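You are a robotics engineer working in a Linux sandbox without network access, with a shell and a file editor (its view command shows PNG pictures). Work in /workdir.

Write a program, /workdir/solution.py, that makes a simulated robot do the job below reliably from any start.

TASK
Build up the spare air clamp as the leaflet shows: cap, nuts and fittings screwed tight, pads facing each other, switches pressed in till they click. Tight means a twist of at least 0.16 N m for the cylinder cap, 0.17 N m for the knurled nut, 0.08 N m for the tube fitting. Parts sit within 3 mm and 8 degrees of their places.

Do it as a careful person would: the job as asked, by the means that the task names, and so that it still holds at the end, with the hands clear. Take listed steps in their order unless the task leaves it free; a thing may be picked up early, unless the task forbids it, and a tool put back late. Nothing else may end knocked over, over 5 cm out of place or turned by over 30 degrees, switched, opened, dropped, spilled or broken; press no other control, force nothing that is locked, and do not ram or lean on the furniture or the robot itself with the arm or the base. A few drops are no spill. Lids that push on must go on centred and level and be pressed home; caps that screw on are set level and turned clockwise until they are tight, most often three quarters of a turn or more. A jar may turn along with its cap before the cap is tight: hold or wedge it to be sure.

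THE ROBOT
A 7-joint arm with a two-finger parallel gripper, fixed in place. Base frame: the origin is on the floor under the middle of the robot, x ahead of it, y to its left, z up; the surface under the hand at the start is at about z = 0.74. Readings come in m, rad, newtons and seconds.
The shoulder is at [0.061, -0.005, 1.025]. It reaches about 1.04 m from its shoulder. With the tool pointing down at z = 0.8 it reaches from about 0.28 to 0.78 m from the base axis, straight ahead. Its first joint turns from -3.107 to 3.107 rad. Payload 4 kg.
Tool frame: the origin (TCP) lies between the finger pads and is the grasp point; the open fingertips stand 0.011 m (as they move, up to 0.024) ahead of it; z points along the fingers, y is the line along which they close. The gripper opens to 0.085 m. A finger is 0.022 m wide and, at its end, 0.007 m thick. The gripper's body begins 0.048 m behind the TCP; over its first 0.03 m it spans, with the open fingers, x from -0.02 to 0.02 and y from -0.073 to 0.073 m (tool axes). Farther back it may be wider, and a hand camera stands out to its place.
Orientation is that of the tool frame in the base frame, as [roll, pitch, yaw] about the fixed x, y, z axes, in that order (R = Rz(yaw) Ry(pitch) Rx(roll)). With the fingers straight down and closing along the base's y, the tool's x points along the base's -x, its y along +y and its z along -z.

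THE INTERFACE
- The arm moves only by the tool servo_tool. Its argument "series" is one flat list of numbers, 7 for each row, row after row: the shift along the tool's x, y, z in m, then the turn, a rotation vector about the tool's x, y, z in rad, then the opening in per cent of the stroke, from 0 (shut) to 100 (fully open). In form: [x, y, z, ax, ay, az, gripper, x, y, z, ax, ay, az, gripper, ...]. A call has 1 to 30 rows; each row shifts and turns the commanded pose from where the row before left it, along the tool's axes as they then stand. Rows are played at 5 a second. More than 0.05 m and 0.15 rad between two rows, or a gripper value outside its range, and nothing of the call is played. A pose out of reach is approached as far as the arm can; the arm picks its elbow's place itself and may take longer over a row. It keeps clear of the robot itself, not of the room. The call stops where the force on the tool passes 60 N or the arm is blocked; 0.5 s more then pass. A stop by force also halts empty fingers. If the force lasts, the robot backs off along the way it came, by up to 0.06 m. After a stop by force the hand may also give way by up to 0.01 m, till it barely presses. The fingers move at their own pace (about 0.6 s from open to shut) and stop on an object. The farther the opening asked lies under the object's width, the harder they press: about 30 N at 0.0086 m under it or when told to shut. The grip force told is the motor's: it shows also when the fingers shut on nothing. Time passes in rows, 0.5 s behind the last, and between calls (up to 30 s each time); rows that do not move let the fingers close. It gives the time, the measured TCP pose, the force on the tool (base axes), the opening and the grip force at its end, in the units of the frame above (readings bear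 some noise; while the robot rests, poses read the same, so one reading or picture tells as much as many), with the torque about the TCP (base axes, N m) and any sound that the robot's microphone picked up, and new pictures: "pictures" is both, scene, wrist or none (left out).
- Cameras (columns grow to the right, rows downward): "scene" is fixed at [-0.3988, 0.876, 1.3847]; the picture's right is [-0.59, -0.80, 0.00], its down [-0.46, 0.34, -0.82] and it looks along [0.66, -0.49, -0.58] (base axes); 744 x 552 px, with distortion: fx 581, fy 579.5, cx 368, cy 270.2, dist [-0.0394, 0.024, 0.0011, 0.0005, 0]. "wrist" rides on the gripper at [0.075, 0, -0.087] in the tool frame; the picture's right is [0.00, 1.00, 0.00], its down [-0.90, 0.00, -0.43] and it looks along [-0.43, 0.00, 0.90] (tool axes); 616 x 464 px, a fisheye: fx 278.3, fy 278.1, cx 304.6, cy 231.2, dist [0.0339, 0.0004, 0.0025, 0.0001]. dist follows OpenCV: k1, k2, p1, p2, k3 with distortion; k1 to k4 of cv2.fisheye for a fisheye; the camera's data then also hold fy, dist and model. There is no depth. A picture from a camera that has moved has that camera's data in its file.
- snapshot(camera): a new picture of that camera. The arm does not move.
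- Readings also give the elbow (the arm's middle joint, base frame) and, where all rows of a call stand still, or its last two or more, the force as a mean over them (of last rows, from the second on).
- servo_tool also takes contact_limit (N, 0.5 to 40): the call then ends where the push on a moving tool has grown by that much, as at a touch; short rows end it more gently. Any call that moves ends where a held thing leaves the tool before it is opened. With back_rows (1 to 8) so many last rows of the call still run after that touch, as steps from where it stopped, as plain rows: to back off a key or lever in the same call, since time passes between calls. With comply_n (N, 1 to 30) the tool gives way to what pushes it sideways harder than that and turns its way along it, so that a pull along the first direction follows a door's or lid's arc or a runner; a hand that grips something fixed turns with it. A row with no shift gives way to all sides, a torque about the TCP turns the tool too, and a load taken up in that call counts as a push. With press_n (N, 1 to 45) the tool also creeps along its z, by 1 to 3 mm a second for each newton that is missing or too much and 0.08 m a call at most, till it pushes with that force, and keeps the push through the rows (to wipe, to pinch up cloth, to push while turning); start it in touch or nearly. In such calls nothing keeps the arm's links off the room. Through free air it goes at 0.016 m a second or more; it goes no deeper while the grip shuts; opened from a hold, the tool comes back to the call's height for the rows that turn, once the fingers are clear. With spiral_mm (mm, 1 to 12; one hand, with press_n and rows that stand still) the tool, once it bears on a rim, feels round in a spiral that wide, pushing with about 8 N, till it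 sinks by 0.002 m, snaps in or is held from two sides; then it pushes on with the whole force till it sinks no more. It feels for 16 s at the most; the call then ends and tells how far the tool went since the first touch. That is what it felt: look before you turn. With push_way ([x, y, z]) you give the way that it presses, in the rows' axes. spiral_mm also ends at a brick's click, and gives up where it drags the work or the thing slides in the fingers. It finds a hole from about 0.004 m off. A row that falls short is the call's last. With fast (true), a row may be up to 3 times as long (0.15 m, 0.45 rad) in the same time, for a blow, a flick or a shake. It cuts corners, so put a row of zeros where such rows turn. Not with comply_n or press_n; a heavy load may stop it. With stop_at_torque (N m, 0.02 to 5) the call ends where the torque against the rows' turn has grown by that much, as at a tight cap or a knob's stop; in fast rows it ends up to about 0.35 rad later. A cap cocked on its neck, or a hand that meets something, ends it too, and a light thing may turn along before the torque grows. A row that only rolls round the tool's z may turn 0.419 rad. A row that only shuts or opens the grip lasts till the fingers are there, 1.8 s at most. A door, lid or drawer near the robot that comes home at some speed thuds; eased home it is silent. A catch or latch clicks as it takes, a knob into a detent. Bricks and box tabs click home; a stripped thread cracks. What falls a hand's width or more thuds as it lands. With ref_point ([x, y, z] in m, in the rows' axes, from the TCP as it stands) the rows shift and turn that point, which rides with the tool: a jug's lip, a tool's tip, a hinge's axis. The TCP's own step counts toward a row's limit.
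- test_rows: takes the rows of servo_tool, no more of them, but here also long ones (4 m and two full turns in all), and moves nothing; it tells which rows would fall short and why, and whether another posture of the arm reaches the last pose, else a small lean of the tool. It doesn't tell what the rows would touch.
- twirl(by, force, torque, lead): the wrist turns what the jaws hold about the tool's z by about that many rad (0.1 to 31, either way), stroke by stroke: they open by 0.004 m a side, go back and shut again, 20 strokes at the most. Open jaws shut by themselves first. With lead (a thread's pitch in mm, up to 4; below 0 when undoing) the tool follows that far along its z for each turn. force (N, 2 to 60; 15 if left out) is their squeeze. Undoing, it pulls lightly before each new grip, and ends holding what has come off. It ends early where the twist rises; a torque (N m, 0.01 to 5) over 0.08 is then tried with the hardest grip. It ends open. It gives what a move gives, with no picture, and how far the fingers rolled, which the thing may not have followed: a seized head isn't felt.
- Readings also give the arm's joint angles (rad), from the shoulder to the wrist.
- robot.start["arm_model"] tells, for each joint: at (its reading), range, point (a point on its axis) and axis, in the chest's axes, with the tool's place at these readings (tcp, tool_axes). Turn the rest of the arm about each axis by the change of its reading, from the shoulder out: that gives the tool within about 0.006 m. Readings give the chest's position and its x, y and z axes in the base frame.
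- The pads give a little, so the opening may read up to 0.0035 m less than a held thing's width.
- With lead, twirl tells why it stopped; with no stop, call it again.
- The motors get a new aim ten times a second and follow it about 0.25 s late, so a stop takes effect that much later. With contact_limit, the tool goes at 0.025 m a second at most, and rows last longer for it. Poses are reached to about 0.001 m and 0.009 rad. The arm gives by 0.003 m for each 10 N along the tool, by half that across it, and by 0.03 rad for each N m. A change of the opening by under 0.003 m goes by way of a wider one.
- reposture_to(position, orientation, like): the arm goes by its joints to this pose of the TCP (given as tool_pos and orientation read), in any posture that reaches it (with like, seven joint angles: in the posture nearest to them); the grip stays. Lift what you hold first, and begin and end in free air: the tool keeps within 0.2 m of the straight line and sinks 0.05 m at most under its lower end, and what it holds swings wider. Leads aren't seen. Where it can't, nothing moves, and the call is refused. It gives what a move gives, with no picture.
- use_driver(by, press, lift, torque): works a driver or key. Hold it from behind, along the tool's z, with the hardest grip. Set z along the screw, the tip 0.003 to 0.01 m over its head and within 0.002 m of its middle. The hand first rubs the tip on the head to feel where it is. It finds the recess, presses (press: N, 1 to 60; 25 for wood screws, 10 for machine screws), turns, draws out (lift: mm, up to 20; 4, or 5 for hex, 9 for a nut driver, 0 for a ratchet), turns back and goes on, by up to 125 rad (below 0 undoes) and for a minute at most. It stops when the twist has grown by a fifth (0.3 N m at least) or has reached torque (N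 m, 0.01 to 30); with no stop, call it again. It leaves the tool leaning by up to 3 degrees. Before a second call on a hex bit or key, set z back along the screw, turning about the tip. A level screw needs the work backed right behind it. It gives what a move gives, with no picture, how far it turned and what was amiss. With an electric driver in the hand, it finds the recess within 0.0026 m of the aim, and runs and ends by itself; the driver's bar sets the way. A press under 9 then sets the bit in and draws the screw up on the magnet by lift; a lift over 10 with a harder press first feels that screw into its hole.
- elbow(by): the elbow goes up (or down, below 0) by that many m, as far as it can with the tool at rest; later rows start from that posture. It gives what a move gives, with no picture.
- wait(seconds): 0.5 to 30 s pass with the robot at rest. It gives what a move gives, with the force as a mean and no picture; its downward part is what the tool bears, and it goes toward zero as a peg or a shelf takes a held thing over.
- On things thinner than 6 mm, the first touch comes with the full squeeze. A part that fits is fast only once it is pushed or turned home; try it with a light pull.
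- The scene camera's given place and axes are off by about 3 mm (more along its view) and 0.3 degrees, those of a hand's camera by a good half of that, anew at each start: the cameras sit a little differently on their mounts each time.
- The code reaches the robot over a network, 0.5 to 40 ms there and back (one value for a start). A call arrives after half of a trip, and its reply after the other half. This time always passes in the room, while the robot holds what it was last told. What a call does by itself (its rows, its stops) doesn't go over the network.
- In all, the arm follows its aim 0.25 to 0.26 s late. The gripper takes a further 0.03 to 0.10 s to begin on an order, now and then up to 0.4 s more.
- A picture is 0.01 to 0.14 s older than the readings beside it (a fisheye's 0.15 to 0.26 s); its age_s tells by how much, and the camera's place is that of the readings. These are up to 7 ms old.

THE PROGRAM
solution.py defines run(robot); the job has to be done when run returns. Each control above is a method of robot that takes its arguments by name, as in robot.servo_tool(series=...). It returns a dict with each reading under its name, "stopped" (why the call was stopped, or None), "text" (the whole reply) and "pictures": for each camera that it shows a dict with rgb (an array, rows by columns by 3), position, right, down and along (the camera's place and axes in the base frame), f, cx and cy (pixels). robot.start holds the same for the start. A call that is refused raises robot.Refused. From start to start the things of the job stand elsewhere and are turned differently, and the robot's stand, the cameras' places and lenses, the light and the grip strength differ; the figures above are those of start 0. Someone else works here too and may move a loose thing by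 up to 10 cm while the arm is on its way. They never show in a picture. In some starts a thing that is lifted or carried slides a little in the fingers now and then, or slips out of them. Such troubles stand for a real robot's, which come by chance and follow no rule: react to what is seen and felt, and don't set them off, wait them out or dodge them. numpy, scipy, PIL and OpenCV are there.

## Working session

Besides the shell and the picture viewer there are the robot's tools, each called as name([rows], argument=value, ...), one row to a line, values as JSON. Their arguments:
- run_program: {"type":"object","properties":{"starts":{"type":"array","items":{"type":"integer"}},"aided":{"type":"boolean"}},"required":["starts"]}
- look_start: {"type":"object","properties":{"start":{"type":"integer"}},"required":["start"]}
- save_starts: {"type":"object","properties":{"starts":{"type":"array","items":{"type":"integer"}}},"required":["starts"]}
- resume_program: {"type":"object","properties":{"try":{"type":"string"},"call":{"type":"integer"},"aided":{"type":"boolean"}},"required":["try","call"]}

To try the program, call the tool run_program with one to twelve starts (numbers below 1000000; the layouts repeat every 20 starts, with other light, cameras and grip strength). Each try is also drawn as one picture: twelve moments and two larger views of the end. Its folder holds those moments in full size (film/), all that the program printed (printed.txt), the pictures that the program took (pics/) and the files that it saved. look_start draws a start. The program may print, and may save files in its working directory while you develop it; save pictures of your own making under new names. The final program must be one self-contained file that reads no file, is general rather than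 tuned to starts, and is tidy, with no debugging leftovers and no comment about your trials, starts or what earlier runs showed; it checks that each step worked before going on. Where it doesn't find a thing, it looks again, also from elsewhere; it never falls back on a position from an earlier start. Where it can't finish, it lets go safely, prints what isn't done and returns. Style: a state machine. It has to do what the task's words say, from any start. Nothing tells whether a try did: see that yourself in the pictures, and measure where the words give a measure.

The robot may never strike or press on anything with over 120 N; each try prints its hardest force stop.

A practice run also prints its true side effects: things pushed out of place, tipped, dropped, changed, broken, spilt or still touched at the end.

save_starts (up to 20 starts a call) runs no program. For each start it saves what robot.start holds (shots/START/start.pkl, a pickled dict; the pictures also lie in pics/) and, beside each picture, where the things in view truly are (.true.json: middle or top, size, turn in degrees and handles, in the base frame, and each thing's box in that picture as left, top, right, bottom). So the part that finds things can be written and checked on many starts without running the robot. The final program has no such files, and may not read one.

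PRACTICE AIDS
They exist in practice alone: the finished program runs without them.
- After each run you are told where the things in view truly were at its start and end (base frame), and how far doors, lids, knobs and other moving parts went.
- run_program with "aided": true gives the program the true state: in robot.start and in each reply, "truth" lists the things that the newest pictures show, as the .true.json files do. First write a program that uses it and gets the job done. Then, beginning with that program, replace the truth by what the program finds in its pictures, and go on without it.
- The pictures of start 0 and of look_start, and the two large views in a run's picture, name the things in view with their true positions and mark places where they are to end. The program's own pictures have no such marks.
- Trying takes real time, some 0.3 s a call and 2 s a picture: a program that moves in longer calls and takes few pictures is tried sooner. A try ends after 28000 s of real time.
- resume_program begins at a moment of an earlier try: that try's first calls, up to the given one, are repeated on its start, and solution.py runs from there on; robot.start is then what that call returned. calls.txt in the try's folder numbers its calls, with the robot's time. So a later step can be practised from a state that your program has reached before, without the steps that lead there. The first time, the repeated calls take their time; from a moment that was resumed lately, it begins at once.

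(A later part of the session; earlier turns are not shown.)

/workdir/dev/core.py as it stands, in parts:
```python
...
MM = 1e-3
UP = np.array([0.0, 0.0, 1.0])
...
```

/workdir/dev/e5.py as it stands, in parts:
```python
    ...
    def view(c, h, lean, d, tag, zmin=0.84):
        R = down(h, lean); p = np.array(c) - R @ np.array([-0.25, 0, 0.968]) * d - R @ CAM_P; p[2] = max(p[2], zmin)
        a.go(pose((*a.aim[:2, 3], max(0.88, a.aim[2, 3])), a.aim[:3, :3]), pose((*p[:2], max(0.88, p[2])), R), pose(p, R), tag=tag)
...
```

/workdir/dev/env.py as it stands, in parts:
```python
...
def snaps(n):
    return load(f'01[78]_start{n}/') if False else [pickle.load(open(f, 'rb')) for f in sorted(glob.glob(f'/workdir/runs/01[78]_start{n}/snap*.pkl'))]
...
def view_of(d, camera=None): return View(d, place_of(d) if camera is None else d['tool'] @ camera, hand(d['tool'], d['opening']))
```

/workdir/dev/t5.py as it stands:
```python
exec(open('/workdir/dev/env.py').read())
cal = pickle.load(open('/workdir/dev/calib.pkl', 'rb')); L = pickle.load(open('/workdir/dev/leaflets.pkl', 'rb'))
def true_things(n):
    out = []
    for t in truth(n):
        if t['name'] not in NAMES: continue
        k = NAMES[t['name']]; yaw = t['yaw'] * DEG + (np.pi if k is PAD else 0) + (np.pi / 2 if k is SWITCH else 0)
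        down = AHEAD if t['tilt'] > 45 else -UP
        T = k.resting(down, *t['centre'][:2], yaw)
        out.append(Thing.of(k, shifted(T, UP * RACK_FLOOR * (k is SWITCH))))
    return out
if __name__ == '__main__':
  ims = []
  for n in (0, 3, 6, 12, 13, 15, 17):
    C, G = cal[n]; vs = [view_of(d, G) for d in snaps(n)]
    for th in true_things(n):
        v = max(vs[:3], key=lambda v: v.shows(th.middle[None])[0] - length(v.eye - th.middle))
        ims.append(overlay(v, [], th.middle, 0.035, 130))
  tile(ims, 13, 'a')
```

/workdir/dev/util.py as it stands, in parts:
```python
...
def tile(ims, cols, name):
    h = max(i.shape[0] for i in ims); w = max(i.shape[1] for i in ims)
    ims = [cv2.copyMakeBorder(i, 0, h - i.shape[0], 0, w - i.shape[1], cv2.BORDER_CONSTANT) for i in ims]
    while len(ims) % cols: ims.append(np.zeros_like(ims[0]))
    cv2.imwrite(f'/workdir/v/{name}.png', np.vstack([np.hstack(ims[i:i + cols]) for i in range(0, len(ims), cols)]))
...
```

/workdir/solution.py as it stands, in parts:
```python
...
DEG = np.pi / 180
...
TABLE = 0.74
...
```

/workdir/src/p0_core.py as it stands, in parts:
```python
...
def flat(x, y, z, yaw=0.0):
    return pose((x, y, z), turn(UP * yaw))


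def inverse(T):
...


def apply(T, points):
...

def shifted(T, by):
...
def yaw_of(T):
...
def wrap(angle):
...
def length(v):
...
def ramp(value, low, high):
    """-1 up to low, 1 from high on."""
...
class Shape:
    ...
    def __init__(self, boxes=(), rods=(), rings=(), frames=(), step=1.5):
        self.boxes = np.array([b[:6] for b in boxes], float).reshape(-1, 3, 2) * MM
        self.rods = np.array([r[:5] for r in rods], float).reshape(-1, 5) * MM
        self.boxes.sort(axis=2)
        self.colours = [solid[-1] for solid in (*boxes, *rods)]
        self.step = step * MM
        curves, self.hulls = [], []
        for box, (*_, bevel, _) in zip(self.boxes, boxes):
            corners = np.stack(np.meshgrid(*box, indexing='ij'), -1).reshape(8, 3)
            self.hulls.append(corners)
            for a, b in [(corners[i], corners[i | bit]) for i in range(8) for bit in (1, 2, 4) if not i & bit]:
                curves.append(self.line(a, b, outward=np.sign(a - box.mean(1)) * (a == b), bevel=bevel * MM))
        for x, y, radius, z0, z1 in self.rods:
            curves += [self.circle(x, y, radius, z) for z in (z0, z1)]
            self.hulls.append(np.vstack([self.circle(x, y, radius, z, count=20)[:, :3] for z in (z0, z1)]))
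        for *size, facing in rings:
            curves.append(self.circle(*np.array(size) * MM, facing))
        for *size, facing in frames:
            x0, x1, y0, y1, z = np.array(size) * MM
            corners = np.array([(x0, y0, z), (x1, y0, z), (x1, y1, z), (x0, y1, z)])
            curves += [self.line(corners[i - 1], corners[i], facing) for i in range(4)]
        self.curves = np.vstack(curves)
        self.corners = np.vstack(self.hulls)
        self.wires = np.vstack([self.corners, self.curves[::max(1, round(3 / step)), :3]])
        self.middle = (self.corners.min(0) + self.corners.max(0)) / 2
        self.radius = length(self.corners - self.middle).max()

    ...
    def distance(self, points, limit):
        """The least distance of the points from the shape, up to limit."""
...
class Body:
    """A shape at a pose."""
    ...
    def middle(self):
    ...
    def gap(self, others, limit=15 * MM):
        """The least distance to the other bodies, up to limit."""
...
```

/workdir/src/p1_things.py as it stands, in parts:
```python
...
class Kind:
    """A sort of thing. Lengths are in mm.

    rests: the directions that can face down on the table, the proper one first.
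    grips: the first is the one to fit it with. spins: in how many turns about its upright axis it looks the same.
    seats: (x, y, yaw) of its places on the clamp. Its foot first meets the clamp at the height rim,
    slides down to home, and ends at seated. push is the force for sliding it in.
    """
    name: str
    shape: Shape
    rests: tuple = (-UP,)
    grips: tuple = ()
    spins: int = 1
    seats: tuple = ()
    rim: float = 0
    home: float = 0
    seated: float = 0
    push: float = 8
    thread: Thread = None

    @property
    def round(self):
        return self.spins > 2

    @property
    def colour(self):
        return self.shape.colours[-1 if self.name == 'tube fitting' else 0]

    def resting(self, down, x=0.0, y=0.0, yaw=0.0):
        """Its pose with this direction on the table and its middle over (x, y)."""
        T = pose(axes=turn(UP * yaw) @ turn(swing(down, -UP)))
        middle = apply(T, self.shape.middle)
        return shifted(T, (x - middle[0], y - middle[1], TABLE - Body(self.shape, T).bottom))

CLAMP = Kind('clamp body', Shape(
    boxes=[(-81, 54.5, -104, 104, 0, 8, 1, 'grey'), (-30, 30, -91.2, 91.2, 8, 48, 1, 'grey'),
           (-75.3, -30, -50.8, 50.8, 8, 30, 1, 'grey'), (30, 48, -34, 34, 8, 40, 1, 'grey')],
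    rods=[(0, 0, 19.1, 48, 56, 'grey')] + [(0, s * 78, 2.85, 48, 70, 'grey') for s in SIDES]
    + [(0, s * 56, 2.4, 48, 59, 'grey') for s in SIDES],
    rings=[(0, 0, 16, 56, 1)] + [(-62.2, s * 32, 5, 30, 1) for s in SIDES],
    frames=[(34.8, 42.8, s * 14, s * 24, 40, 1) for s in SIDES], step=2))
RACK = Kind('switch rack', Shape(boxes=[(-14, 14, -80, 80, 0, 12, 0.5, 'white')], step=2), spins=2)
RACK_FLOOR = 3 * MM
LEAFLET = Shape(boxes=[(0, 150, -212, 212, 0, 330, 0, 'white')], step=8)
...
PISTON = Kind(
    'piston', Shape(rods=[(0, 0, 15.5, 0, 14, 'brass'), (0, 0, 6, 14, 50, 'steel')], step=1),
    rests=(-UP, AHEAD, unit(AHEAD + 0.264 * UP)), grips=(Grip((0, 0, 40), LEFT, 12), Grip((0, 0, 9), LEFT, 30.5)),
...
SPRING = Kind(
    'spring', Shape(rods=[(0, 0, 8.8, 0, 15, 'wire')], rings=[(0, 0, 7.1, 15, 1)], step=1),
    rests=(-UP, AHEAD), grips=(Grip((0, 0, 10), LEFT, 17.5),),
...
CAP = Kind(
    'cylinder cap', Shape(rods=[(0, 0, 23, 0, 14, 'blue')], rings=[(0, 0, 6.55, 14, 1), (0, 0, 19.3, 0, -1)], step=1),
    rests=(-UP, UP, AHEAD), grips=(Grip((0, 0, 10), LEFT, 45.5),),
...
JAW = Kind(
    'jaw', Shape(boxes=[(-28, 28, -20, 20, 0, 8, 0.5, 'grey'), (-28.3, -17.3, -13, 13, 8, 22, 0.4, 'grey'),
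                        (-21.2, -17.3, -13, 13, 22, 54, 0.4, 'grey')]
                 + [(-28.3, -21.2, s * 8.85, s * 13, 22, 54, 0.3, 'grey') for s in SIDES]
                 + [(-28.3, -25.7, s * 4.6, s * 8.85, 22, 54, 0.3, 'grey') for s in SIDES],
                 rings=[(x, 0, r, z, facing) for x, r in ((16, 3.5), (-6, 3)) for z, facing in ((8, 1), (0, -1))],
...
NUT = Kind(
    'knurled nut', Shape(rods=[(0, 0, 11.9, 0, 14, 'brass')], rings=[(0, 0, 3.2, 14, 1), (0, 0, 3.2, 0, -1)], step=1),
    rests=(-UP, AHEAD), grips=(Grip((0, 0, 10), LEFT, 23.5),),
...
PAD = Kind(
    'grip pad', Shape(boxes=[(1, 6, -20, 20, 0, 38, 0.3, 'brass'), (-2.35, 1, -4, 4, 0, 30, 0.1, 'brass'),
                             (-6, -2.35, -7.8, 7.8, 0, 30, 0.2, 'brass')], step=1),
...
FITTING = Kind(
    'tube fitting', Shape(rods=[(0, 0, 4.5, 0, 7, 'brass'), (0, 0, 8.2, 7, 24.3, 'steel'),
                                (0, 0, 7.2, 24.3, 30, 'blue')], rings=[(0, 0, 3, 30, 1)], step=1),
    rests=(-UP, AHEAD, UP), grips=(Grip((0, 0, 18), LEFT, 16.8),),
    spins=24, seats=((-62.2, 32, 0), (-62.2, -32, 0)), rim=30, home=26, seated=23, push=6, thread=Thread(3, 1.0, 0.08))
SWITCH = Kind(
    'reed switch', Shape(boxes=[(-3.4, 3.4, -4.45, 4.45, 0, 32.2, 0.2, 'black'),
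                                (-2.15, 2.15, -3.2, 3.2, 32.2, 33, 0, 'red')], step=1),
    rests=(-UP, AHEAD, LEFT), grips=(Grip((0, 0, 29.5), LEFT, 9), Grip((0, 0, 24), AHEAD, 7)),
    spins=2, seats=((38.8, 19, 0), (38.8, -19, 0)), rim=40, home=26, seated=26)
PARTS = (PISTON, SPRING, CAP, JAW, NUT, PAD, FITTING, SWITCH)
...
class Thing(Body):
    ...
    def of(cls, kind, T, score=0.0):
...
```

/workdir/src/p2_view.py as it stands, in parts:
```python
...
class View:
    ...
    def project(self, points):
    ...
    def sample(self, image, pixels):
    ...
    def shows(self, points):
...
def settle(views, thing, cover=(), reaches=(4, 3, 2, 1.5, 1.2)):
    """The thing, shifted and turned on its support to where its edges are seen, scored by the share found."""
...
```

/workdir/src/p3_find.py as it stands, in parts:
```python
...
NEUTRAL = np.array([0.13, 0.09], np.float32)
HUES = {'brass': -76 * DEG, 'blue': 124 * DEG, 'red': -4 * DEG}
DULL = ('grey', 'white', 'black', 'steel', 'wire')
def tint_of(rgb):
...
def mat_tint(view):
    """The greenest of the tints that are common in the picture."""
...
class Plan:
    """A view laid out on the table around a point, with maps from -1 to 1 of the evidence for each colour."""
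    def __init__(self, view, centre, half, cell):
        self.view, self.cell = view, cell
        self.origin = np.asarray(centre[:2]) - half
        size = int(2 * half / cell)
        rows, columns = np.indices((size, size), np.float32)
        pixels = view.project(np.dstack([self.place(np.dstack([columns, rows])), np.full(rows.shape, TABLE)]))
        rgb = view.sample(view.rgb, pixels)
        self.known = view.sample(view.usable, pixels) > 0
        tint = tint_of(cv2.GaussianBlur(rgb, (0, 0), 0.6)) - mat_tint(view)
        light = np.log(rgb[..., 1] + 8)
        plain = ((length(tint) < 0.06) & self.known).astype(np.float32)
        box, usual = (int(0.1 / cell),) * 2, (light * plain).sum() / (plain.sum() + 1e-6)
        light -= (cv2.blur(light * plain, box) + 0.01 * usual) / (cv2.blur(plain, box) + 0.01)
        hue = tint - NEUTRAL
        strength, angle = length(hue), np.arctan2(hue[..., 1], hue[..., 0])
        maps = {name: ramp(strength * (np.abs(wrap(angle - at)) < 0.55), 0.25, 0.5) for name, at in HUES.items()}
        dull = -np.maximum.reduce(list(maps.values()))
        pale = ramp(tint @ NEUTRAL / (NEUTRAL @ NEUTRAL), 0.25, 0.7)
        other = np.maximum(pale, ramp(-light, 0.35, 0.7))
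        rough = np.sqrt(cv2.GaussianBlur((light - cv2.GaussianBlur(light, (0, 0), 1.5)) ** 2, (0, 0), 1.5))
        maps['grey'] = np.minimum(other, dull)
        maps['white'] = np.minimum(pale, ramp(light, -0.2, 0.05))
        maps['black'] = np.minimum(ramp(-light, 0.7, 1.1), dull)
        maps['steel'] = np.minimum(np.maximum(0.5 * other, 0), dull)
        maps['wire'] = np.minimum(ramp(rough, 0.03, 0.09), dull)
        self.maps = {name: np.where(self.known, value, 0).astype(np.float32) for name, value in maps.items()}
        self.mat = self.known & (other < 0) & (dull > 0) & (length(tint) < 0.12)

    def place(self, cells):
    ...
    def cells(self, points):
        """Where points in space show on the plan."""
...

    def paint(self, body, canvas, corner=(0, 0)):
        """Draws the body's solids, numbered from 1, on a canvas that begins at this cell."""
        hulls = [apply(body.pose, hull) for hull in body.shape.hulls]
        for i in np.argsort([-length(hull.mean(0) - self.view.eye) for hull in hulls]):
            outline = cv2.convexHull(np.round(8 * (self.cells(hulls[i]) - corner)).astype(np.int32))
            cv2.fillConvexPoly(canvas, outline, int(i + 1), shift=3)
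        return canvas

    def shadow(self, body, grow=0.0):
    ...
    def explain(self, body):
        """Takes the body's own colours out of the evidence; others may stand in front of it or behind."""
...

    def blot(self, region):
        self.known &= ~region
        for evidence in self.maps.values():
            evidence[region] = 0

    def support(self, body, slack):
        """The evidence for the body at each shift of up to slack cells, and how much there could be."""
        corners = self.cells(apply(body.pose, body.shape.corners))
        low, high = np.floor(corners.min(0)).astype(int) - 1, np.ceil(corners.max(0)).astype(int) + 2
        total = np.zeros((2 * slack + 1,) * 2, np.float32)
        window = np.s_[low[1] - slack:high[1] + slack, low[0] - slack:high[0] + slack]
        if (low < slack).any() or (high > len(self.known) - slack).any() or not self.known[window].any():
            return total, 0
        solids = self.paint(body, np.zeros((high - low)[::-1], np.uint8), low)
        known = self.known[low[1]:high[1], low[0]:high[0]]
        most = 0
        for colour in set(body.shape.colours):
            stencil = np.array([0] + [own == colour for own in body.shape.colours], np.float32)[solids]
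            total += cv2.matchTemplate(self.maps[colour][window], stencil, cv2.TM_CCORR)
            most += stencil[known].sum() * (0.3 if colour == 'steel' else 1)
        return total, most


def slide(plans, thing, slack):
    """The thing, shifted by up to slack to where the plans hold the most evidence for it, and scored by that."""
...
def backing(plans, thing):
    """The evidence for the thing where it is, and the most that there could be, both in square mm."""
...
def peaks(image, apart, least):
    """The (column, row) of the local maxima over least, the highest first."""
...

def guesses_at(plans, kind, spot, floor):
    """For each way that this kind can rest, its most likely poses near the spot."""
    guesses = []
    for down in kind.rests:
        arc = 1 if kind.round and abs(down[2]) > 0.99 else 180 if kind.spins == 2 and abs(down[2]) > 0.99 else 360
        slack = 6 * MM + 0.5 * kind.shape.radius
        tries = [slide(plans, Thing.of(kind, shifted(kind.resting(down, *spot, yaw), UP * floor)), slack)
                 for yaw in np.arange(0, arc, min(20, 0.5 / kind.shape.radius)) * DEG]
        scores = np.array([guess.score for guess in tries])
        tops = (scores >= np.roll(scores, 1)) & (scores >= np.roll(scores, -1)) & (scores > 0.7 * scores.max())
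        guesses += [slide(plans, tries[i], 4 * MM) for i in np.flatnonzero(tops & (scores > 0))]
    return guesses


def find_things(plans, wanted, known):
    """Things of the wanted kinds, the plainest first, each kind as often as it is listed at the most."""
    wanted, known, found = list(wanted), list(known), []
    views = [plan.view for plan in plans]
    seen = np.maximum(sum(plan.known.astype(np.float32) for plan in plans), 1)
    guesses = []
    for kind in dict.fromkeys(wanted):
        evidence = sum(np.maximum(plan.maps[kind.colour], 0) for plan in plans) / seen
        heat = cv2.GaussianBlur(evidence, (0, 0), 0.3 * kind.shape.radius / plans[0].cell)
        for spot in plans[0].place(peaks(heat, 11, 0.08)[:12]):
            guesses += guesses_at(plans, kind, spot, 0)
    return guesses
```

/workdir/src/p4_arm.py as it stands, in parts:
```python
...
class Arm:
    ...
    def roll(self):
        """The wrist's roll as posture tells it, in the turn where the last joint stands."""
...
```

View /workdir/v/a.png

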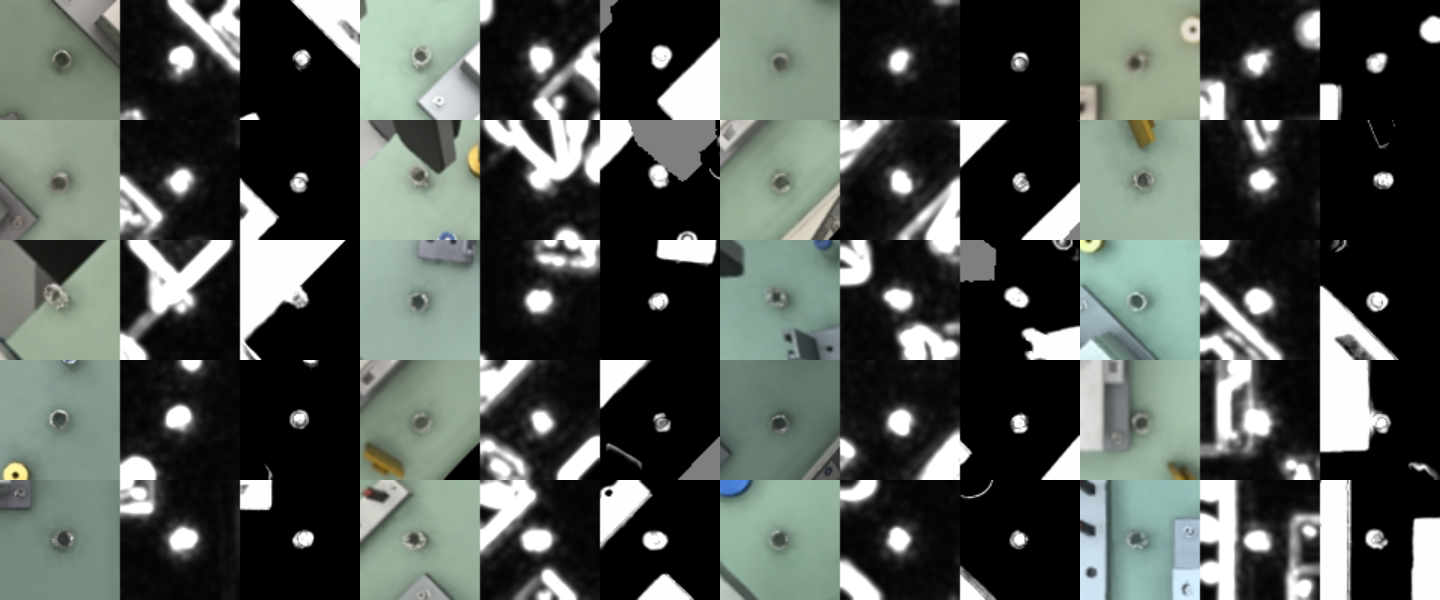

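```bash
cd /workdir; python3 - <<'EOF'
s = open('src/p3_find.py').read()
s = s.replace("maps['wire'] = np.minimum(ramp(rough, 0.03, 0.09), dull)", "filled = cv2.morphologyEx(maps['grey'], cv2.MORPH_CLOSE, np.ones((round(7 * MM / cell),) * 2))\n        maps['wire'] = np.minimum(ramp(rough, 0.01, 0.04), np.maximum(filled, -0.3))")
s = s.replace("        dull = -np.maximum.reduce(list(maps.values()))\n", "        dull = -np.maximum.reduce(list(maps.values()))\n        glare = (rgb[..., 0] > 235) & (tint[..., 0] > 0.07)\n        maps['brass'] = np.maximum(maps['brass'], glare - 1.0)\n")
s = s[:s.index('def guesses_at')] + '''def guesses_at(plans, kind, spot, floor):
    """For each way that this kind can rest, its most likely poses near the spot."""
    guesses = []
    for down in kind.rests:
        arc = 2 * np.pi / (kind.spins if abs(down[2]) > 0.99 else 1)
        tries = [slide(plans, Thing.of(kind, shifted(kind.resting(down, *spot, yaw), UP * floor)), 16 * MM)
                 for yaw in np.arange(0, arc, min(20 * DEG, 9 * MM / kind.shape.radius))]
        scores = np.array([guess.score for guess in tries])
        tops = (scores >= np.roll(scores, 1)) & (scores >= np.roll(scores, -1)) & (scores > 0.7 * scores.max())
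        guesses += [slide(plans, tries[i], 4 * MM) for i in np.flatnonzero(tops & (scores > 0))]
    return guesses


def plausible(plans, thing):
    """The evidence for the thing, or 0 if it is too little to believe in."""
    evidence, most = backing(plans, thing)
    return evidence * (evidence > 0.3 * most and most > 0.3 * (thing.shape.radius / MM) ** 2)


def find_things(plans, wanted, known, rack=None):
    """Things of the wanted kinds among the known bodies, each kind as often as it is listed at the most."""
    wanted, found, guesses = list(wanted), [], []
    views = [plan.view for plan in plans]
    seen = np.maximum(sum(plan.known.astype(np.float32) for plan in plans), 1)
    for kind in dict.fromkeys(wanted):
        evidence = sum(np.maximum(plan.maps[kind.colour], 0) for plan in plans) / seen
        heat = cv2.GaussianBlur(evidence, (0, 0), 0.3 * kind.shape.radius / plans[0].cell)
        for spot in plans[0].place(peaks(heat, 11, 0.1)[:10]):
            racked = rack and kind is SWITCH and RACK.shape.distance(apply(inverse(rack.pose), [(*spot, TABLE)]), 1) < 15 * MM
            guesses += guesses_at(plans, kind, spot, RACK_FLOOR if racked else 0)
    while guesses:
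        for guess in guesses:
            guess.score = plausible(plans, guess)
        top = max(guesses, key=lambda guess: guess.score)
        if top.score == 0:
            break
        rivals = [guess for guess in guesses
                  if guess.score > 0.7 * top.score and length(guess.middle - top.middle) < top.shape.radius]
        fits = [settle(views, guess, known + found) for guess in rivals]
        merits = [plausible(plans, fit) / top.score + fit.score + 0.1 * fit.upright for fit in fits]
        best = fits[np.argmax(merits)]
        if DEBUG: print('    ', [(f.kind.name, f.down.round(1).tolist(), round(r.score), round(plausible(plans, f)), round(backing(plans, f)[1]), round(f.score, 2)) for f, r in zip(fits, rivals)])
        if best.score > 0.2 and plausible(plans, best):
            found.append(best)
            wanted.remove(best.kind)
            for plan in plans:
                plan.explain(best)
        guesses = [guess for guess in guesses if guess.score and guess not in rivals and guess.kind in wanted]
    return found


def lay_out(views, centre, half, cell, mat, leaflet, known):
    """Plans of the views with all left out that lies off the mat, on the leaflet or on a known body."""
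    plans = [Plan(view, centre, half, cell) for view in views]
    for plan in plans:
        plan.confine(mat)
        if leaflet:
            plan.blot(plan.shadow(leaflet, 3 * MM))
        for body in known:
            plan.explain(body)
    return plans


def mat_outline(plans):
    """The corners of the green mat that the things stand on."""
    mat = cv2.morphologyEx(np.any([plan.mat for plan in plans], 0).astype(np.uint8), cv2.MORPH_OPEN, np.ones((9, 9)))
    contours, _ = cv2.findContours(mat, cv2.RETR_EXTERNAL, cv2.CHAIN_APPROX_SIMPLE)
    return plans[0].place(cv2.convexHull(max(contours, key=cv2.contourArea))[:, 0])
DEBUG = False
'''
s = s.replace('''    def support(self''', '''    def confine(self, outline):
        inside = cv2.fillConvexPoly(np.zeros(self.known.shape, np.uint8),
                                    np.round((outline - self.origin) / self.cell).astype(np.int32), 1)
        self.blot(cv2.erode(inside, np.ones((3, 3), np.uint8)) == 0)

    def support(self''')
open('src/p3_find.py', 'w').write(s)
s = open('src/p1_things.py').read()
s = s.replace('''    @property
    def colour(self):
        return self.shape.colours[-1 if self.name == 'tube fitting' else 0]

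''', '')
s = s.replace("    shape: Shape\n    rests", "    colour: str\n    shape: Shape\n    rests")
for a, b in [("'clamp body', ", 'grey'), ("'switch rack', ", 'white'), ("'piston', ", 'brass'), ("'spring', ", 'wire'), ("'cylinder cap', ", 'blue'), ("'jaw', ", 'grey'), ("'knurled nut', ", 'brass'), ("'grip pad', ", 'brass'), ("'tube fitting', ", 'blue'), ("'reed switch', ", 'black')]:
    assert s.count(a) == 1, a
    s = s.replace(a, a + repr(b) + ', ')
open('src/p1_things.py', 'w').write(s)
EOF
cat > dev/t7.py <<'EOF'
__name__ = 'x'
exec(open('/workdir/dev/t5.py').read())
def compare(found, T):
    out = []; rest = list(found)
    for th in T:
        c = [f for f in rest if f.kind is th.kind and length(f.middle - th.middle) < 0.012]
        if not c: out.append(f'MISS {th.kind.name}'); continue
        f = c[0]; rest.remove(f); e = length(f.middle - th.middle) * 1000
        a = wrap((yaw_of(f.pose) - yaw_of(th.pose)) * th.kind.spins) / th.kind.spins / DEG if th.upright and not th.kind.round else 0
        if f.down @ th.down < 0.99: out.append(f'REST {th.kind.name}')
        elif e > 1.6 or abs(a) > 4: out.append(f'{th.kind.name} {e:.1f}mm {a:.0f}deg')
    return out + [f'FALSE {f.kind.name} {f.middle.round(2)} {f.score:.2f}' for f in rest]
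if 'only' not in globals():
  DEBUG = len(sys.argv) > 2
  for n in eval(sys.argv[1]):
    C, G = cal[n]; clamp = Thing.of(CLAMP, C); vs = [view_of(d, G) for d in snaps(n)][:5]; t = time.time()
    lf = Body(LEAFLET, L[n]); mat = mat_outline([Plan(v, C[:2, 3], 0.46, 3 * MM) for v in vs])
    plans = lay_out(vs, C[:2, 3], 0.46, 1.5 * MM, mat, lf, [clamp])
    rack = find_things(plans, [RACK], [clamp])
    found = find_things(plans, [k for k in PARTS for _ in k.seats], [clamp] + rack, rack[0] if rack else None)
    print(n, [(apply(inverse(C), r.middle) * 1000).round() for r in rack], compare(found, true_things(n)), round(time.time() - t, 1), {k.name[-6:]: round(min([f.score for f in found if f.kind is k] + [9]), 2) for k in PARTS})
EOF
python3 dev/t7.py "[3]" d
```

```text
     [('switch rack', [-0.0, -0.0, -1.0], 11810, 10583, 30436, 0.76)]
     [('jaw', [-0.0, -0.0, -1.0], 9579, 9713, 16319, 0.47), ('jaw', [-1.0, -0.0, -0.0], 8242, 7995, 14144, 0.21)]
     [('jaw', [-0.0, -0.0, -1.0], 5890, 5857, 8723, 0.18), ('jaw', [-0.0, -0.0, -1.0], 6670, 6512, 10422, 0.49), ('jaw', [-1.0, -0.0, -0.0], 5037, 4850, 8978, 0.24), ('jaw', [-1.0, -0.0, -0.0], 4937, 4931, 8174, 0.2), ('jaw', [0.7, -0.0, 0.7], 5531, 5523, 9765, 0.29), ('jaw', [0.7, -0.0, 0.7], 4868, 4778, 7920, 0.17)]
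     [('cylinder cap', [-0.0, -0.0, -1.0], 4684, 4660, 7596, 0.78), ('cylinder cap', [0.0, -0.0, 1.0], 4684, 4663, 7594, 0.43), ('cylinder cap', [1.0, -0.0, -0.0], 3514, 3519, 6944, 0.19), ('cylinder cap', [1.0, -0.0, -0.0], 3514, 3508, 6964, 0.21)]
     [('piston', [1.0, -0.0, -0.0], 2381, 2198, 3883, 0.22), ('piston', [1.0, -0.0, 0.3], 2277, 2278, 3822, 0.13), ('knurled nut', [-0.0, -0.0, -1.0], 1836, 1704, 2680, 0.19), ('knurled nut', [1.0, -0.0, -0.0], 2090, 1755, 2590, 0.28), ('knurled nut', [1.0, -0.0, -0.0], 2090, 1755, 2590, 0.27), ('grip pad', [-0.0, -0.0, -1.0], 2086, 1899, 4972, 0.8), ('grip pad', [-0.0, -0.0, -1.0], 1793, 1535, 4352, 0.27), ('grip pad', [-0.0, 1.0, -0.0], 1971, 1854, 5018, 0.73), ('grip pad', [-0.0, 1.0, -0.0], 2005, 1995, 4774, 0.36), ('grip pad', [-0.0, -1.0, -0.0], 2072, 1953, 4918, 0.81), ('grip pad', [-0.0, -1.0, -0.0], 2019, 1969, 4882, 0.37), ('grip pad', [0.0, -0.0, 1.0], 1923, 1973, 4455, 0.24), ('grip pad', [0.0, -0.0, 1.0], 1802, 1667, 5204, 0.69)]
     [('piston', [1.0, -0.0, -0.0], 1756, 1601, 3949, 0.19), ('piston', [1.0, -0.0, -0.0], 1659, 1601, 3806, 0.2), ('piston', [1.0, -0.0, 0.3], 1500, 1445, 4171, 0.21), ('piston', [1.0, -0.0, 0.3], 1378, 1357, 4045, 0.13), ('knurled nut', [1.0, -0.0, -0.0], 1497, 1496, 2356, 0.21), ('knurled nut', [1.0, -0.0, -0.0], 1497, 1488, 2331, 0.19), ('grip pad', [-0.0, -0.0, -1.0], 1942, 1796, 4457, 0.63), ('grip pad', [-0.0, -0.0, -1.0], 1545, 1568, 3992, 0.33), ('grip pad', [-0.0, 1.0, -0.0], 1783, 1695, 4442, 0.46), ('grip pad', [-0.0, 1.0, -0.0], 1635, 1621, 4169, 0.3), ('grip pad', [-0.0, -1.0, -0.0], 1804, 1744, 4414, 0.49), ('grip pad', [-0.0, -1.0, -0.0], 1537, 1506, 4072, 0.29), ('grip pad', [0.0, -0.0, 1.0], 1496, 1462, 4030, 0.3), ('grip pad', [0.0, -0.0, 1.0], 1822, 1849, 4324, 0.61)]
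     [('piston', [-0.0, -0.0, -1.0], 1456, 1343, 4174, 0.59), ('knurled nut', [-0.0, -0.0, -1.0], 1454, 1140, 3053, 0.38), ('knurled nut', [1.0, -0.0, -0.0], 1365, 1274, 2938, 0.33), ('knurled nut', [1.0, -0.0, -0.0], 1365, 1274, 2941, 0.33)]
     [('knurled nut', [-0.0, -0.0, -1.0], 658, 672, 1300, 0.58), ('knurled nut', [1.0, -0.0, -0.0], 690, 657, 1019, 0.29), ('knurled nut', [1.0, -0.0, -0.0], 688, 678, 1100, 0.34), ('knurled nut', [1.0, -0.0, -0.0], 690, 658, 1010, 0.3), ('knurled nut', [1.0, -0.0, -0.0], 688, 673, 1100, 0.34)]
     [('spring', [-0.0, -0.0, -1.0], 509, 359, 1170, 0.27), ('spring', [1.0, -0.0, -0.0], 500, 477, 1163, 0.21), ('spring', [1.0, -0.0, -0.0], 422, 340, 988, 0.26), ('spring', [1.0, -0.0, -0.0], 500, 361, 1181, 0.23), ('spring', [1.0, -0.0, -0.0], 422, 338, 986, 0.26)]
3 [array([-160.,  -70.,    6.])] ['MISS spring', 'MISS knurled nut', 'MISS tube fitting', 'MISS reed switch', 'MISS tube fitting', 'MISS reed switch', 'FALSE spring [ 0.35 -0.06  0.75] 0.21'] 36.2 {'piston': 0.59, 'spring': 0.21, 'er cap': 0.78, 'jaw': 0.47, 'ed nut': 0.58, 'ip pad': 0.63, 'itting': 9, 'switch': 9}
```

```bash
cd /workdir; cat > dev/t8.py <<'EOF'
__name__ = 'x'
exec(open('/workdir/dev/t5.py').read())
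ims = []
for n in eval(sys.argv[1]):
    C, G = cal[n]; vs = [view_of(d, G) for d in snaps(n)]
    rows = [[], []]
    for th in true_things(n)[:12]:
        v = max(vs[:3], key=lambda v: v.shows(th.middle[None])[0] - length(v.eye - th.middle))
        p = Plan(v, th.middle, 0.039, 1.5 * MM)
        pix = v.project(np.dstack([p.place(np.dstack(np.indices(p.known.shape)[::-1])), np.full(p.known.shape, TABLE)]))
        rgb = v.sample(v.rgb, pix); sh = p.shadow(th)
        a = cv2.resize(np.clip(rgb[..., ::-1], 0, 255).astype(np.uint8), None, fx=2.5, fy=2.5, interpolation=cv2.INTER_NEAREST)
        b = cv2.resize(np.dstack([p.maps[th.kind.colour] * 127 + 127] * 3).astype(np.uint8), None, fx=2.5, fy=2.5, interpolation=cv2.INTER_NEAREST)
        cs, _ = cv2.findContours(cv2.resize(sh.astype(np.uint8), None, fx=2.5, fy=2.5, interpolation=cv2.INTER_NEAREST), cv2.RETR_EXTERNAL, cv2.CHAIN_APPROX_NONE)
        cv2.drawContours(b, cs, -1, (0, 0, 255), 1); rows[0].append(a); rows[1].append(b)
    ims += rows[0] + rows[1]
tile(ims, 12, 'a')
EOF
python3 dev/t8.py "[3,15,12]"
```

```text
(no output)
```

View /workdir/v/a.png

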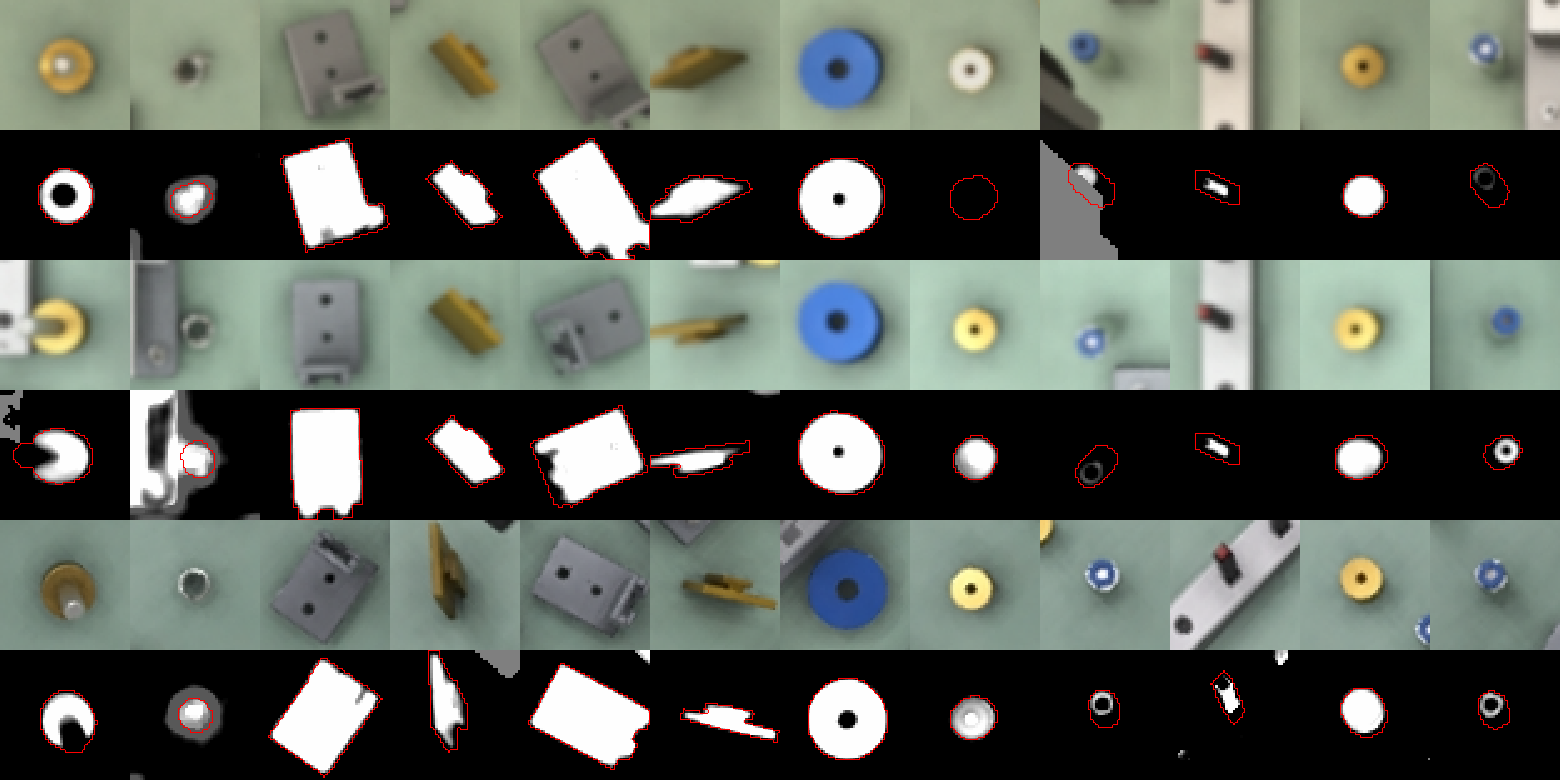

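```bash
cd /workdir; cat > dev/t9.py <<'EOF'
__name__ = 'x'
exec(open('/workdir/dev/t5.py').read())
# hue strength / angle / light of plain surfaces
for n in range(0, 20, 2):
    C, G = cal[n]; vs = [view_of(d, G) for d in snaps(n)]; line = f'{n:2d} '
    for th in [t for t in true_things(n) if t.kind in (JAW, FITTING, SWITCH)][::1][:6]:
        v = max(vs[:3], key=lambda v: v.shows(th.middle[None])[0] - length(v.eye - th.middle))
        P = {JAW: [(x, y, 8) for x in (0, 8, 24) for y in (-12, 12)], FITTING: [(5.5 * np.cos(a), 5.5 * np.sin(a), 30) for a in range(6)], SWITCH: [(0, 0, 33)]}[th.kind]
        rgb = v.sample(v.rgb, v.project(apply(th.pose, np.array(P) * MM))[None])[0]
        h = np.median(tint_of(rgb), 0) - mat_tint(v) - NEUTRAL
        line += f'{th.kind.name[-3:]} {length(h):.2f}@{np.arctan2(h[1], h[0]) / DEG:4.0f}  '
    print(line)
EOF
python3 dev/t9.py
```

```text
 0 jaw 0.03@ 124  jaw 0.03@ 128  ing 0.50@ 127  tch 0.65@  -1  ing 0.46@ 128  tch 0.61@  -4  
 2 jaw 0.03@ 116  jaw 0.04@ 106  ing 0.38@ 128  tch 0.45@  -8  ing 0.33@ 124  tch 0.54@  -4  
 4 jaw 0.03@ 116  jaw 0.02@ 129  ing 0.40@ 125  tch 0.52@  -5  ing 0.39@ 128  tch 0.64@  -3  
 6 jaw 0.03@ 101  jaw 0.03@ 114  ing 0.41@ 125  tch 0.58@  -5  ing 0.15@-144  tch 0.62@  -5  
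 8 jaw 0.03@ 121  jaw 0.04@ 117  ing 0.55@ 129  tch 0.65@  -6  ing 0.58@ 130  tch 0.65@  -3  
10 jaw 0.03@  92  jaw 0.02@ 116  ing 0.41@ 126  tch 0.53@  -5  ing 0.57@ 129  tch 0.50@  -1  
12 jaw 0.04@ 107  jaw 0.04@ 104  ing 0.47@ 124  tch 0.58@  -3  ing 0.47@ 124  tch 0.63@  -4  
14 jaw 0.04@  94  jaw 0.04@ 112  ing 0.49@ 127  tch 0.56@  -3  ing 0.53@ 126  tch 0.62@  -4  
16 jaw 0.04@ 103  jaw 0.04@ 120  ing 0.43@ 125  tch 0.58@  -4  ing 0.56@ 128  tch 0.64@  -2  
18 jaw 0.03@ 133  jaw 0.02@ 140  ing 0.41@ 128  tch 0.56@  -5  ing 0.41@ 128  tch 0.62@  -5  
```

```bash
cd /workdir; python3 - <<'EOF'
s = open('src/p3_find.py').read()
s = s.replace("HUES = {'brass': -76 * DEG, 'blue': 124 * DEG, 'red': -4 * DEG}", "HUES = {'brass': (-76 * DEG, 0.38), 'blue': (126 * DEG, 0.26), 'red': (-4 * DEG, 0.3)}")
s = s.replace("maps = {name: ramp(strength * (np.abs(wrap(angle - at)) < 0.55), 0.25, 0.5) for name, at in HUES.items()}", "maps = {name: ramp(strength * (np.abs(wrap(angle - at)) < 0.6), 0.45 * full, full)\n                for name, (at, full) in HUES.items()}")
s = s.replace("glare = (rgb[..., 0] > 235) & (tint[..., 0] > 0.07)", "glare = (light > 0.2) & (tint[..., 0] > 0.07)")
s = s.replace("ramp(-light, 0.7, 1.1)", "ramp(-light, 0.35, 0.8)")
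s = s.replace("ramp(light, -0.2, 0.05)", "ramp(light, -0.5, -0.05)")
old = s[s.index('    def paint('):s.index('    def blot(')]
new = '''    def paint(self, body, size, corner=(0, 0), fine=1):
        """The body's solids, numbered from 1, on a piece of the plan that begins at the cell corner."""
        canvas = np.zeros(np.multiply(size, fine), np.uint8)
        points = apply(body.pose, body.shape.corners)
        outlines = np.round(8 * (fine * (self.cells(points) - corner) + fine // 2)).astype(np.int32)
        for i in np.argsort(-length(apply(body.pose, body.shape.centres) - self.view.eye)):
            cv2.fillConvexPoly(canvas, cv2.convexHull(outlines[body.shape.owners == i]), int(i + 1), shift=3)
        return canvas[fine // 2::fine, fine // 2::fine]

    def shadow(self, body, grow=0.0):
        kernel = np.ones((2 * round(grow / self.cell) + 1,) * 2, np.uint8)
        return cv2.dilate(self.paint(body, self.known.shape), kernel) > 0

    def explain(self, body):
        """Takes the body's own colours out of the evidence; others may stand in front of it or behind."""
        near, under = np.nonzero(self.shadow(body, 2.5 * MM)), np.nonzero(self.shadow(body))
        for name, evidence in self.maps.items():
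            evidence[under] = np.maximum(evidence[under], 0)
            if name in (*body.shape.colours, *DULL) and not (name == 'black' and body.shape is RACK.shape):
                evidence[near] = np.minimum(evidence[near], 0)

'''
s = s.replace(old, new)
s = s.replace("self.paint(body, np.zeros((high - low)[::-1], np.uint8), low)", "self.paint(body, (high - low)[::-1], low, 3)")
old = s[s.index('def find_things('):s.index('def lay_out(')]
new = '''def find_things(plans, wanted, known):
    """Things of the wanted kinds among the known bodies, each kind as often as it is listed at the most."""
    wanted, known, found = list(wanted), list(known), []
    seen = np.maximum(sum(plan.known.astype(np.float32) for plan in plans), 1)
    for colour in ('white', 'grey', 'brass', 'blue', 'black', 'wire'):
        evidence = sum(np.maximum(plan.maps[colour], 0) for plan in plans) / seen
        racks = [body for body in known + found if body.shape is RACK.shape]
        guesses = []
        for kind in dict.fromkeys(kind for kind in wanted if kind.colour == colour):
            heat = cv2.GaussianBlur(evidence, (0, 0), min(0.3 * kind.shape.radius, 10 * MM) / plans[0].cell)
            for spot in plans[0].place(peaks(heat, 13, 0.1)[:8]):
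                racked = kind is SWITCH and Body(kind.shape, flat(*spot, TABLE)).gap(racks) < 12 * MM
                guesses += guesses_at(plans, kind, spot, RACK_FLOOR * racked)
        while guesses:
            best, guesses = choose(plans, guesses, known + found)
            if best:
                found.append(best)
                wanted.remove(best.kind)
                for plan in plans:
                    plan.explain(best)
                guesses = [guess for guess in guesses if guess.kind in wanted]
    return found


def choose(plans, guesses, known):
    """The thing at the place with the most evidence, if its edges are seen too, and the guesses elsewhere."""
    guesses = [Thing.of(guess.kind, guess.pose, plausible(plans, guess)) for guess in guesses]
    top = max(guesses, key=lambda guess: guess.score)
    if top.score == 0:
        return None, []
    rivals = [guess for guess in guesses
              if guess.score > 0.7 * top.score and length(guess.middle - top.middle) < top.shape.radius]
    fits = [settle([plan.view for plan in plans], guess, known) for guess in rivals]
    best = max(fits, key=lambda fit: plausible(plans, fit) / top.score + fit.score + 0.2 * fit.upright)
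    if DEBUG: print('    ', [(f.kind.name, f.down.round(1).tolist(), round(r.score), round(plausible(plans, f)), round(backing(plans, f)[1]), round(f.score, 2)) for f, r in zip(fits, rivals)])
    return (best if best.score > 0.2 and plausible(plans, best) else None,
            [guess for guess in guesses if guess.score and guess not in rivals])


'''
s = s.replace(old, new)
open('src/p3_find.py', 'w').write(s)
s = open('src/p0_core.py').read()
s = s.replace("curves, self.hulls = [], []", "curves, hulls = [], []").replace("self.hulls.append", "hulls.append")
s = s.replace("        self.corners = np.vstack(self.hulls)\n", "        self.corners = np.vstack(hulls)\n        self.owners = np.concatenate([np.full(len(hull), i) for i, hull in enumerate(hulls)])\n        self.centres = np.array([hull.mean(0) for hull in hulls])\n")
open('src/p0_core.py', 'w').write(s)
s = open('dev/t7.py').read()
s = s.replace("""    rack = find_things(plans, [RACK], [clamp])
    found = find_things(plans, [k for k in PARTS for _ in k.seats], [clamp] + rack, rack[0] if rack else None)
""", """    found = find_things(plans, [RACK] + [k for k in PARTS for _ in k.seats], [clamp])
    rack = [f for f in found if f.kind is RACK]; found = [f for f in found if f.kind is not RACK]
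""")
open('dev/t7.py', 'w').write(s)
EOF
python3 dev/t7.py "range(0,20,2)" > /tmp/a.txt & python3 dev/t7.py "range(1,20,2)"; wait; cat /tmp/a.txt
```

```text
1 [array([-160.,  -70.,    6.])] ['MISS piston', 'MISS grip pad', 'reed switch 0.6mm 7deg', 'MISS knurled nut', 'reed switch 0.2mm 7deg', 'FALSE knurled nut [0.41 0.32 0.75] 0.45', 'FALSE grip pad [0.78 0.3  0.76] 0.37', 'FALSE piston [0.59 0.41 0.76] 0.25'] 37.8 {'piston': 0.25, 'spring': 0.63, 'er cap': 0.95, 'jaw': 0.6, 'ed nut': 0.45, 'ip pad': 0.37, 'itting': 0.64, 'switch': 0.74}
3 [array([-166.,  -70.,    6.])] ['MISS spring', 'reed switch 0.3mm 22deg', 'FALSE spring [ 0.35 -0.06  0.75] 0.21'] 34.4 {'piston': 0.59, 'spring': 0.21, 'er cap': 0.79, 'jaw': 0.47, 'ed nut': 0.58, 'ip pad': 0.63, 'itting': 0.46, 'switch': 0.55}
5 [array([-160.,  -70.,    6.])] ['MISS piston', 'MISS grip pad', 'MISS knurled nut', 'MISS tube fitting', 'reed switch 0.2mm 5deg', 'FALSE knurled nut [0.13 0.56 0.75] 0.41', 'FALSE piston [0.38 0.43 0.75] 0.23', 'FALSE grip pad [0.67 0.34 0.76] 0.36', 'FALSE tube fitting [0.69 0.41 0.75] 0.31'] 33.5 {'piston': 0.23, 'spring': 0.58, 'er cap': 0.97, 'jaw': 0.56, 'ed nut': 0.41, 'ip pad': 0.36, 'itting': 0.31, 'switch': 0.7}
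7 [array([-160.,  -70.,    6.])] ['MISS piston', 'MISS spring', 'MISS knurled nut', 'MISS tube fitting', 'FALSE knurled nut [0.36 0.46 0.75] 0.50', 'FALSE piston [0.56 0.01 0.75] 0.22', 'FALSE tube fitting [ 0.68 -0.13  0.75] 0.23', 'FALSE spring [ 0.6  -0.15  0.75] 0.22'] 38.7 {'piston': 0.22, 'spring': 0.22, 'er cap': 0.91, 'jaw': 0.72, 'ed nut': 0.5, 'ip pad': 0.83, 'itting': 0.23, 'switch': 0.73}
9 [array([-160.,  -70.,    6.])] ['MISS piston', 'MISS spring', 'MISS tube fitting', 'MISS knurled nut', 'reed switch 0.5mm 5deg', 'FALSE knurled nut [0.21 0.45 0.75] 0.43', 'FALSE piston [0.76 0.31 0.75] 0.26', 'FALSE tube fitting [0.74 0.37 0.76] 0.21'] 44.6 {'piston': 0.26, 'spring': 9, 'er cap': 0.94, 'jaw': 0.58, 'ed nut': 0.43, 'ip pad': 0.7, 'itting': 0.21, 'switch': 0.71}
11 [array([-160.,  -70.,    6.])] ['MISS spring', 'FALSE spring [0.44 0.07 0.75] 0.43'] 42.4 {'piston': 0.73, 'spring': 0.43, 'er cap': 0.95, 'jaw': 0.63, 'ed nut': 0.79, 'ip pad': 0.76, 'itting': 0.73, 'switch': 0.73}
13 [array([-160.,  -70.,    6.])] ['MISS piston', 'MISS spring', 'MISS tube fitting', 'reed switch 0.4mm 13deg', 'MISS knurled nut', 'reed switch 0.9mm -22deg', 'FALSE knurled nut [0.16 0.5  0.75] 0.38', 'FALSE piston [0.69 0.24 0.75] 0.26', 'FALSE tube fitting [0.61 0.29 0.76] 0.27', 'FALSE spring [0.43 0.14 0.75] 0.20'] 38.3 {'piston': 0.26, 'spring': 0.2, 'er cap': 0.92, 'jaw': 0.58, 'ed nut': 0.38, 'ip pad': 0.81, 'itting': 0.27, 'switch': 0.6}
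15 [array([-162.,  -70.,    6.])] ['reed switch 0.5mm -20deg', 'reed switch 0.2mm -20deg'] 39.2 {'piston': 0.63, 'spring': 0.34, 'er cap': 0.79, 'jaw': 0.45, 'ed nut': 0.7, 'ip pad': 0.7, 'itting': 0.44, 'switch': 0.57}
17 [array([-160.,  -70.,    6.])] [] 36.1 {'piston': 0.7, 'spring': 0.64, 'er cap': 0.97, 'jaw': 0.66, 'ed nut': 0.85, 'ip pad': 0.77, 'itting': 0.59, 'switch': 0.71}
19 [array([-161.,  -70.,    6.])] ['MISS tube fitting', 'reed switch 0.5mm 11deg'] 33.4 {'piston': 0.69, 'spring': 0.66, 'er cap': 0.97, 'jaw': 0.61, 'ed nut': 0.82, 'ip pad': 0.87, 'itting': 0.72, 'switch': 0.72}
0 [array([-160.,  -70.,    6.])] ['MISS spring', 'reed switch 0.3mm 7deg', 'FALSE spring [0.4  0.17 0.75] 0.35'] 38.4 {'piston': 0.73, 'spring': 0.35, 'er cap': 0.97, 'jaw': 0.7, 'ed nut': 0.77, 'ip pad': 0.86, 'itting': 0.71, 'switch': 0.76}
2 [array([-165.,  -70.,    6.])] ['MISS piston', 'MISS spring', 'reed switch 0.5mm 5deg', 'MISS knurled nut', 'MISS tube fitting', 'reed switch 0.4mm -21deg', 'FALSE knurled nut [0.31 0.28 0.75] 0.35', 'FALSE spring [ 0.36 -0.1   0.75] 0.23'] 34.8 {'piston': 9, 'spring': 0.23, 'er cap': 0.94, 'jaw': 0.5, 'ed nut': 0.35, 'ip pad': 0.75, 'itting': 0.47, 'switch': 0.6}
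4 [array([-160.,  -70.,    6.])] ['MISS piston', 'MISS spring', 'reed switch 0.6mm -16deg', 'MISS knurled nut', 'reed switch 0.1mm 13deg', 'FALSE knurled nut [0.32 0.36 0.75] 0.41', 'FALSE piston [0.89 0.14 0.75] 0.36', 'FALSE spring [ 0.65 -0.01  0.75] 0.35'] 37.0 {'piston': 0.36, 'spring': 0.35, 'er cap': 0.97, 'jaw': 0.64, 'ed nut': 0.41, 'ip pad': 0.78, 'itting': 0.59, 'switch': 0.65}
6 [array([-160.,  -70.,    6.])] ['MISS piston', 'MISS spring', 'MISS cylinder cap', 'MISS knurled nut', 'MISS tube fitting', 'MISS tube fitting', 'reed switch 0.5mm -5deg', 'FALSE knurled nut [0.34 0.34 0.75] 0.42', 'FALSE piston [0.9  0.03 0.75] 0.31', 'FALSE spring [0.9  0.12 0.75] 0.27'] 33.8 {'piston': 0.31, 'spring': 0.27, 'er cap': 9, 'jaw': 0.65, 'ed nut': 0.42, 'ip pad': 0.72, 'itting': 9, 'switch': 0.68}
8 [array([-160.,  -70.,    6.])] ['MISS spring', 'MISS cylinder cap', 'MISS tube fitting', 'reed switch 0.8mm 5deg', 'FALSE cylinder cap [0.91 0.09 0.76] 0.25', 'FALSE tube fitting [0.98 0.13 0.75] 0.26', 'FALSE spring [ 0.76 -0.01  0.75] 0.24'] 43.3 {'piston': 0.66, 'spring': 0.24, 'er cap': 0.25, 'jaw': 0.69, 'ed nut': 0.79, 'ip pad': 0.77, 'itting': 0.26, 'switch': 0.76}
10 [array([-165.,  -70.,    6.])] [] 37.8 {'piston': 0.7, 'spring': 0.64, 'er cap': 0.95, 'jaw': 0.68, 'ed nut': 0.75, 'ip pad': 0.71, 'itting': 0.66, 'switch': 0.69}
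12 [array([-160.,  -70.,    6.])] ['MISS tube fitting', 'reed switch 0.3mm 6deg', 'MISS tube fitting', 'FALSE tube fitting [0.64 0.33 0.76] 0.22'] 40.2 {'piston': 0.67, 'spring': 0.85, 'er cap': 0.91, 'jaw': 0.61, 'ed nut': 0.82, 'ip pad': 0.84, 'itting': 0.22, 'switch': 0.73}
14 [array([-160.,  -70.,    6.])] ['MISS piston', 'MISS spring', 'MISS knurled nut', 'MISS tube fitting', 'reed switch 0.3mm 6deg', 'reed switch 0.3mm 5deg', 'FALSE knurled nut [0.11 0.54 0.75] 0.44', 'FALSE piston [0.73 0.28 0.75] 0.26', 'FALSE tube fitting [0.72 0.36 0.75] 0.27', 'FALSE spring [0.71 0.35 0.75] 0.25'] 38.3 {'piston': 0.26, 'spring': 0.25, 'er cap': 0.96, 'jaw': 0.64, 'ed nut': 0.44, 'ip pad': 0.79, 'itting': 0.27, 'switch': 0.69}
16 [array([-166.,  -70.,    6.])] [] 30.2 {'piston': 0.78, 'spring': 0.64, 'er cap': 0.99, 'jaw': 0.71, 'ed nut': 0.79, 'ip pad': 0.77, 'itting': 0.59, 'switch': 0.75}
18 [array([-160.,  -70.,    6.])] ['MISS piston', 'MISS spring', 'reed switch 0.8mm 7deg', 'reed switch 0.4mm -6deg', 'FALSE piston [0.9  0.02 0.75] 0.28', 'FALSE spring [0.89 0.1  0.75] 0.26'] 35.2 {'piston': 0.28, 'spring': 0.26, 'er cap': 0.94, 'jaw': 0.51, 'ed nut': 0.79, 'ip pad': 0.76, 'itting': 0.61, 'switch': 0.68}
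```

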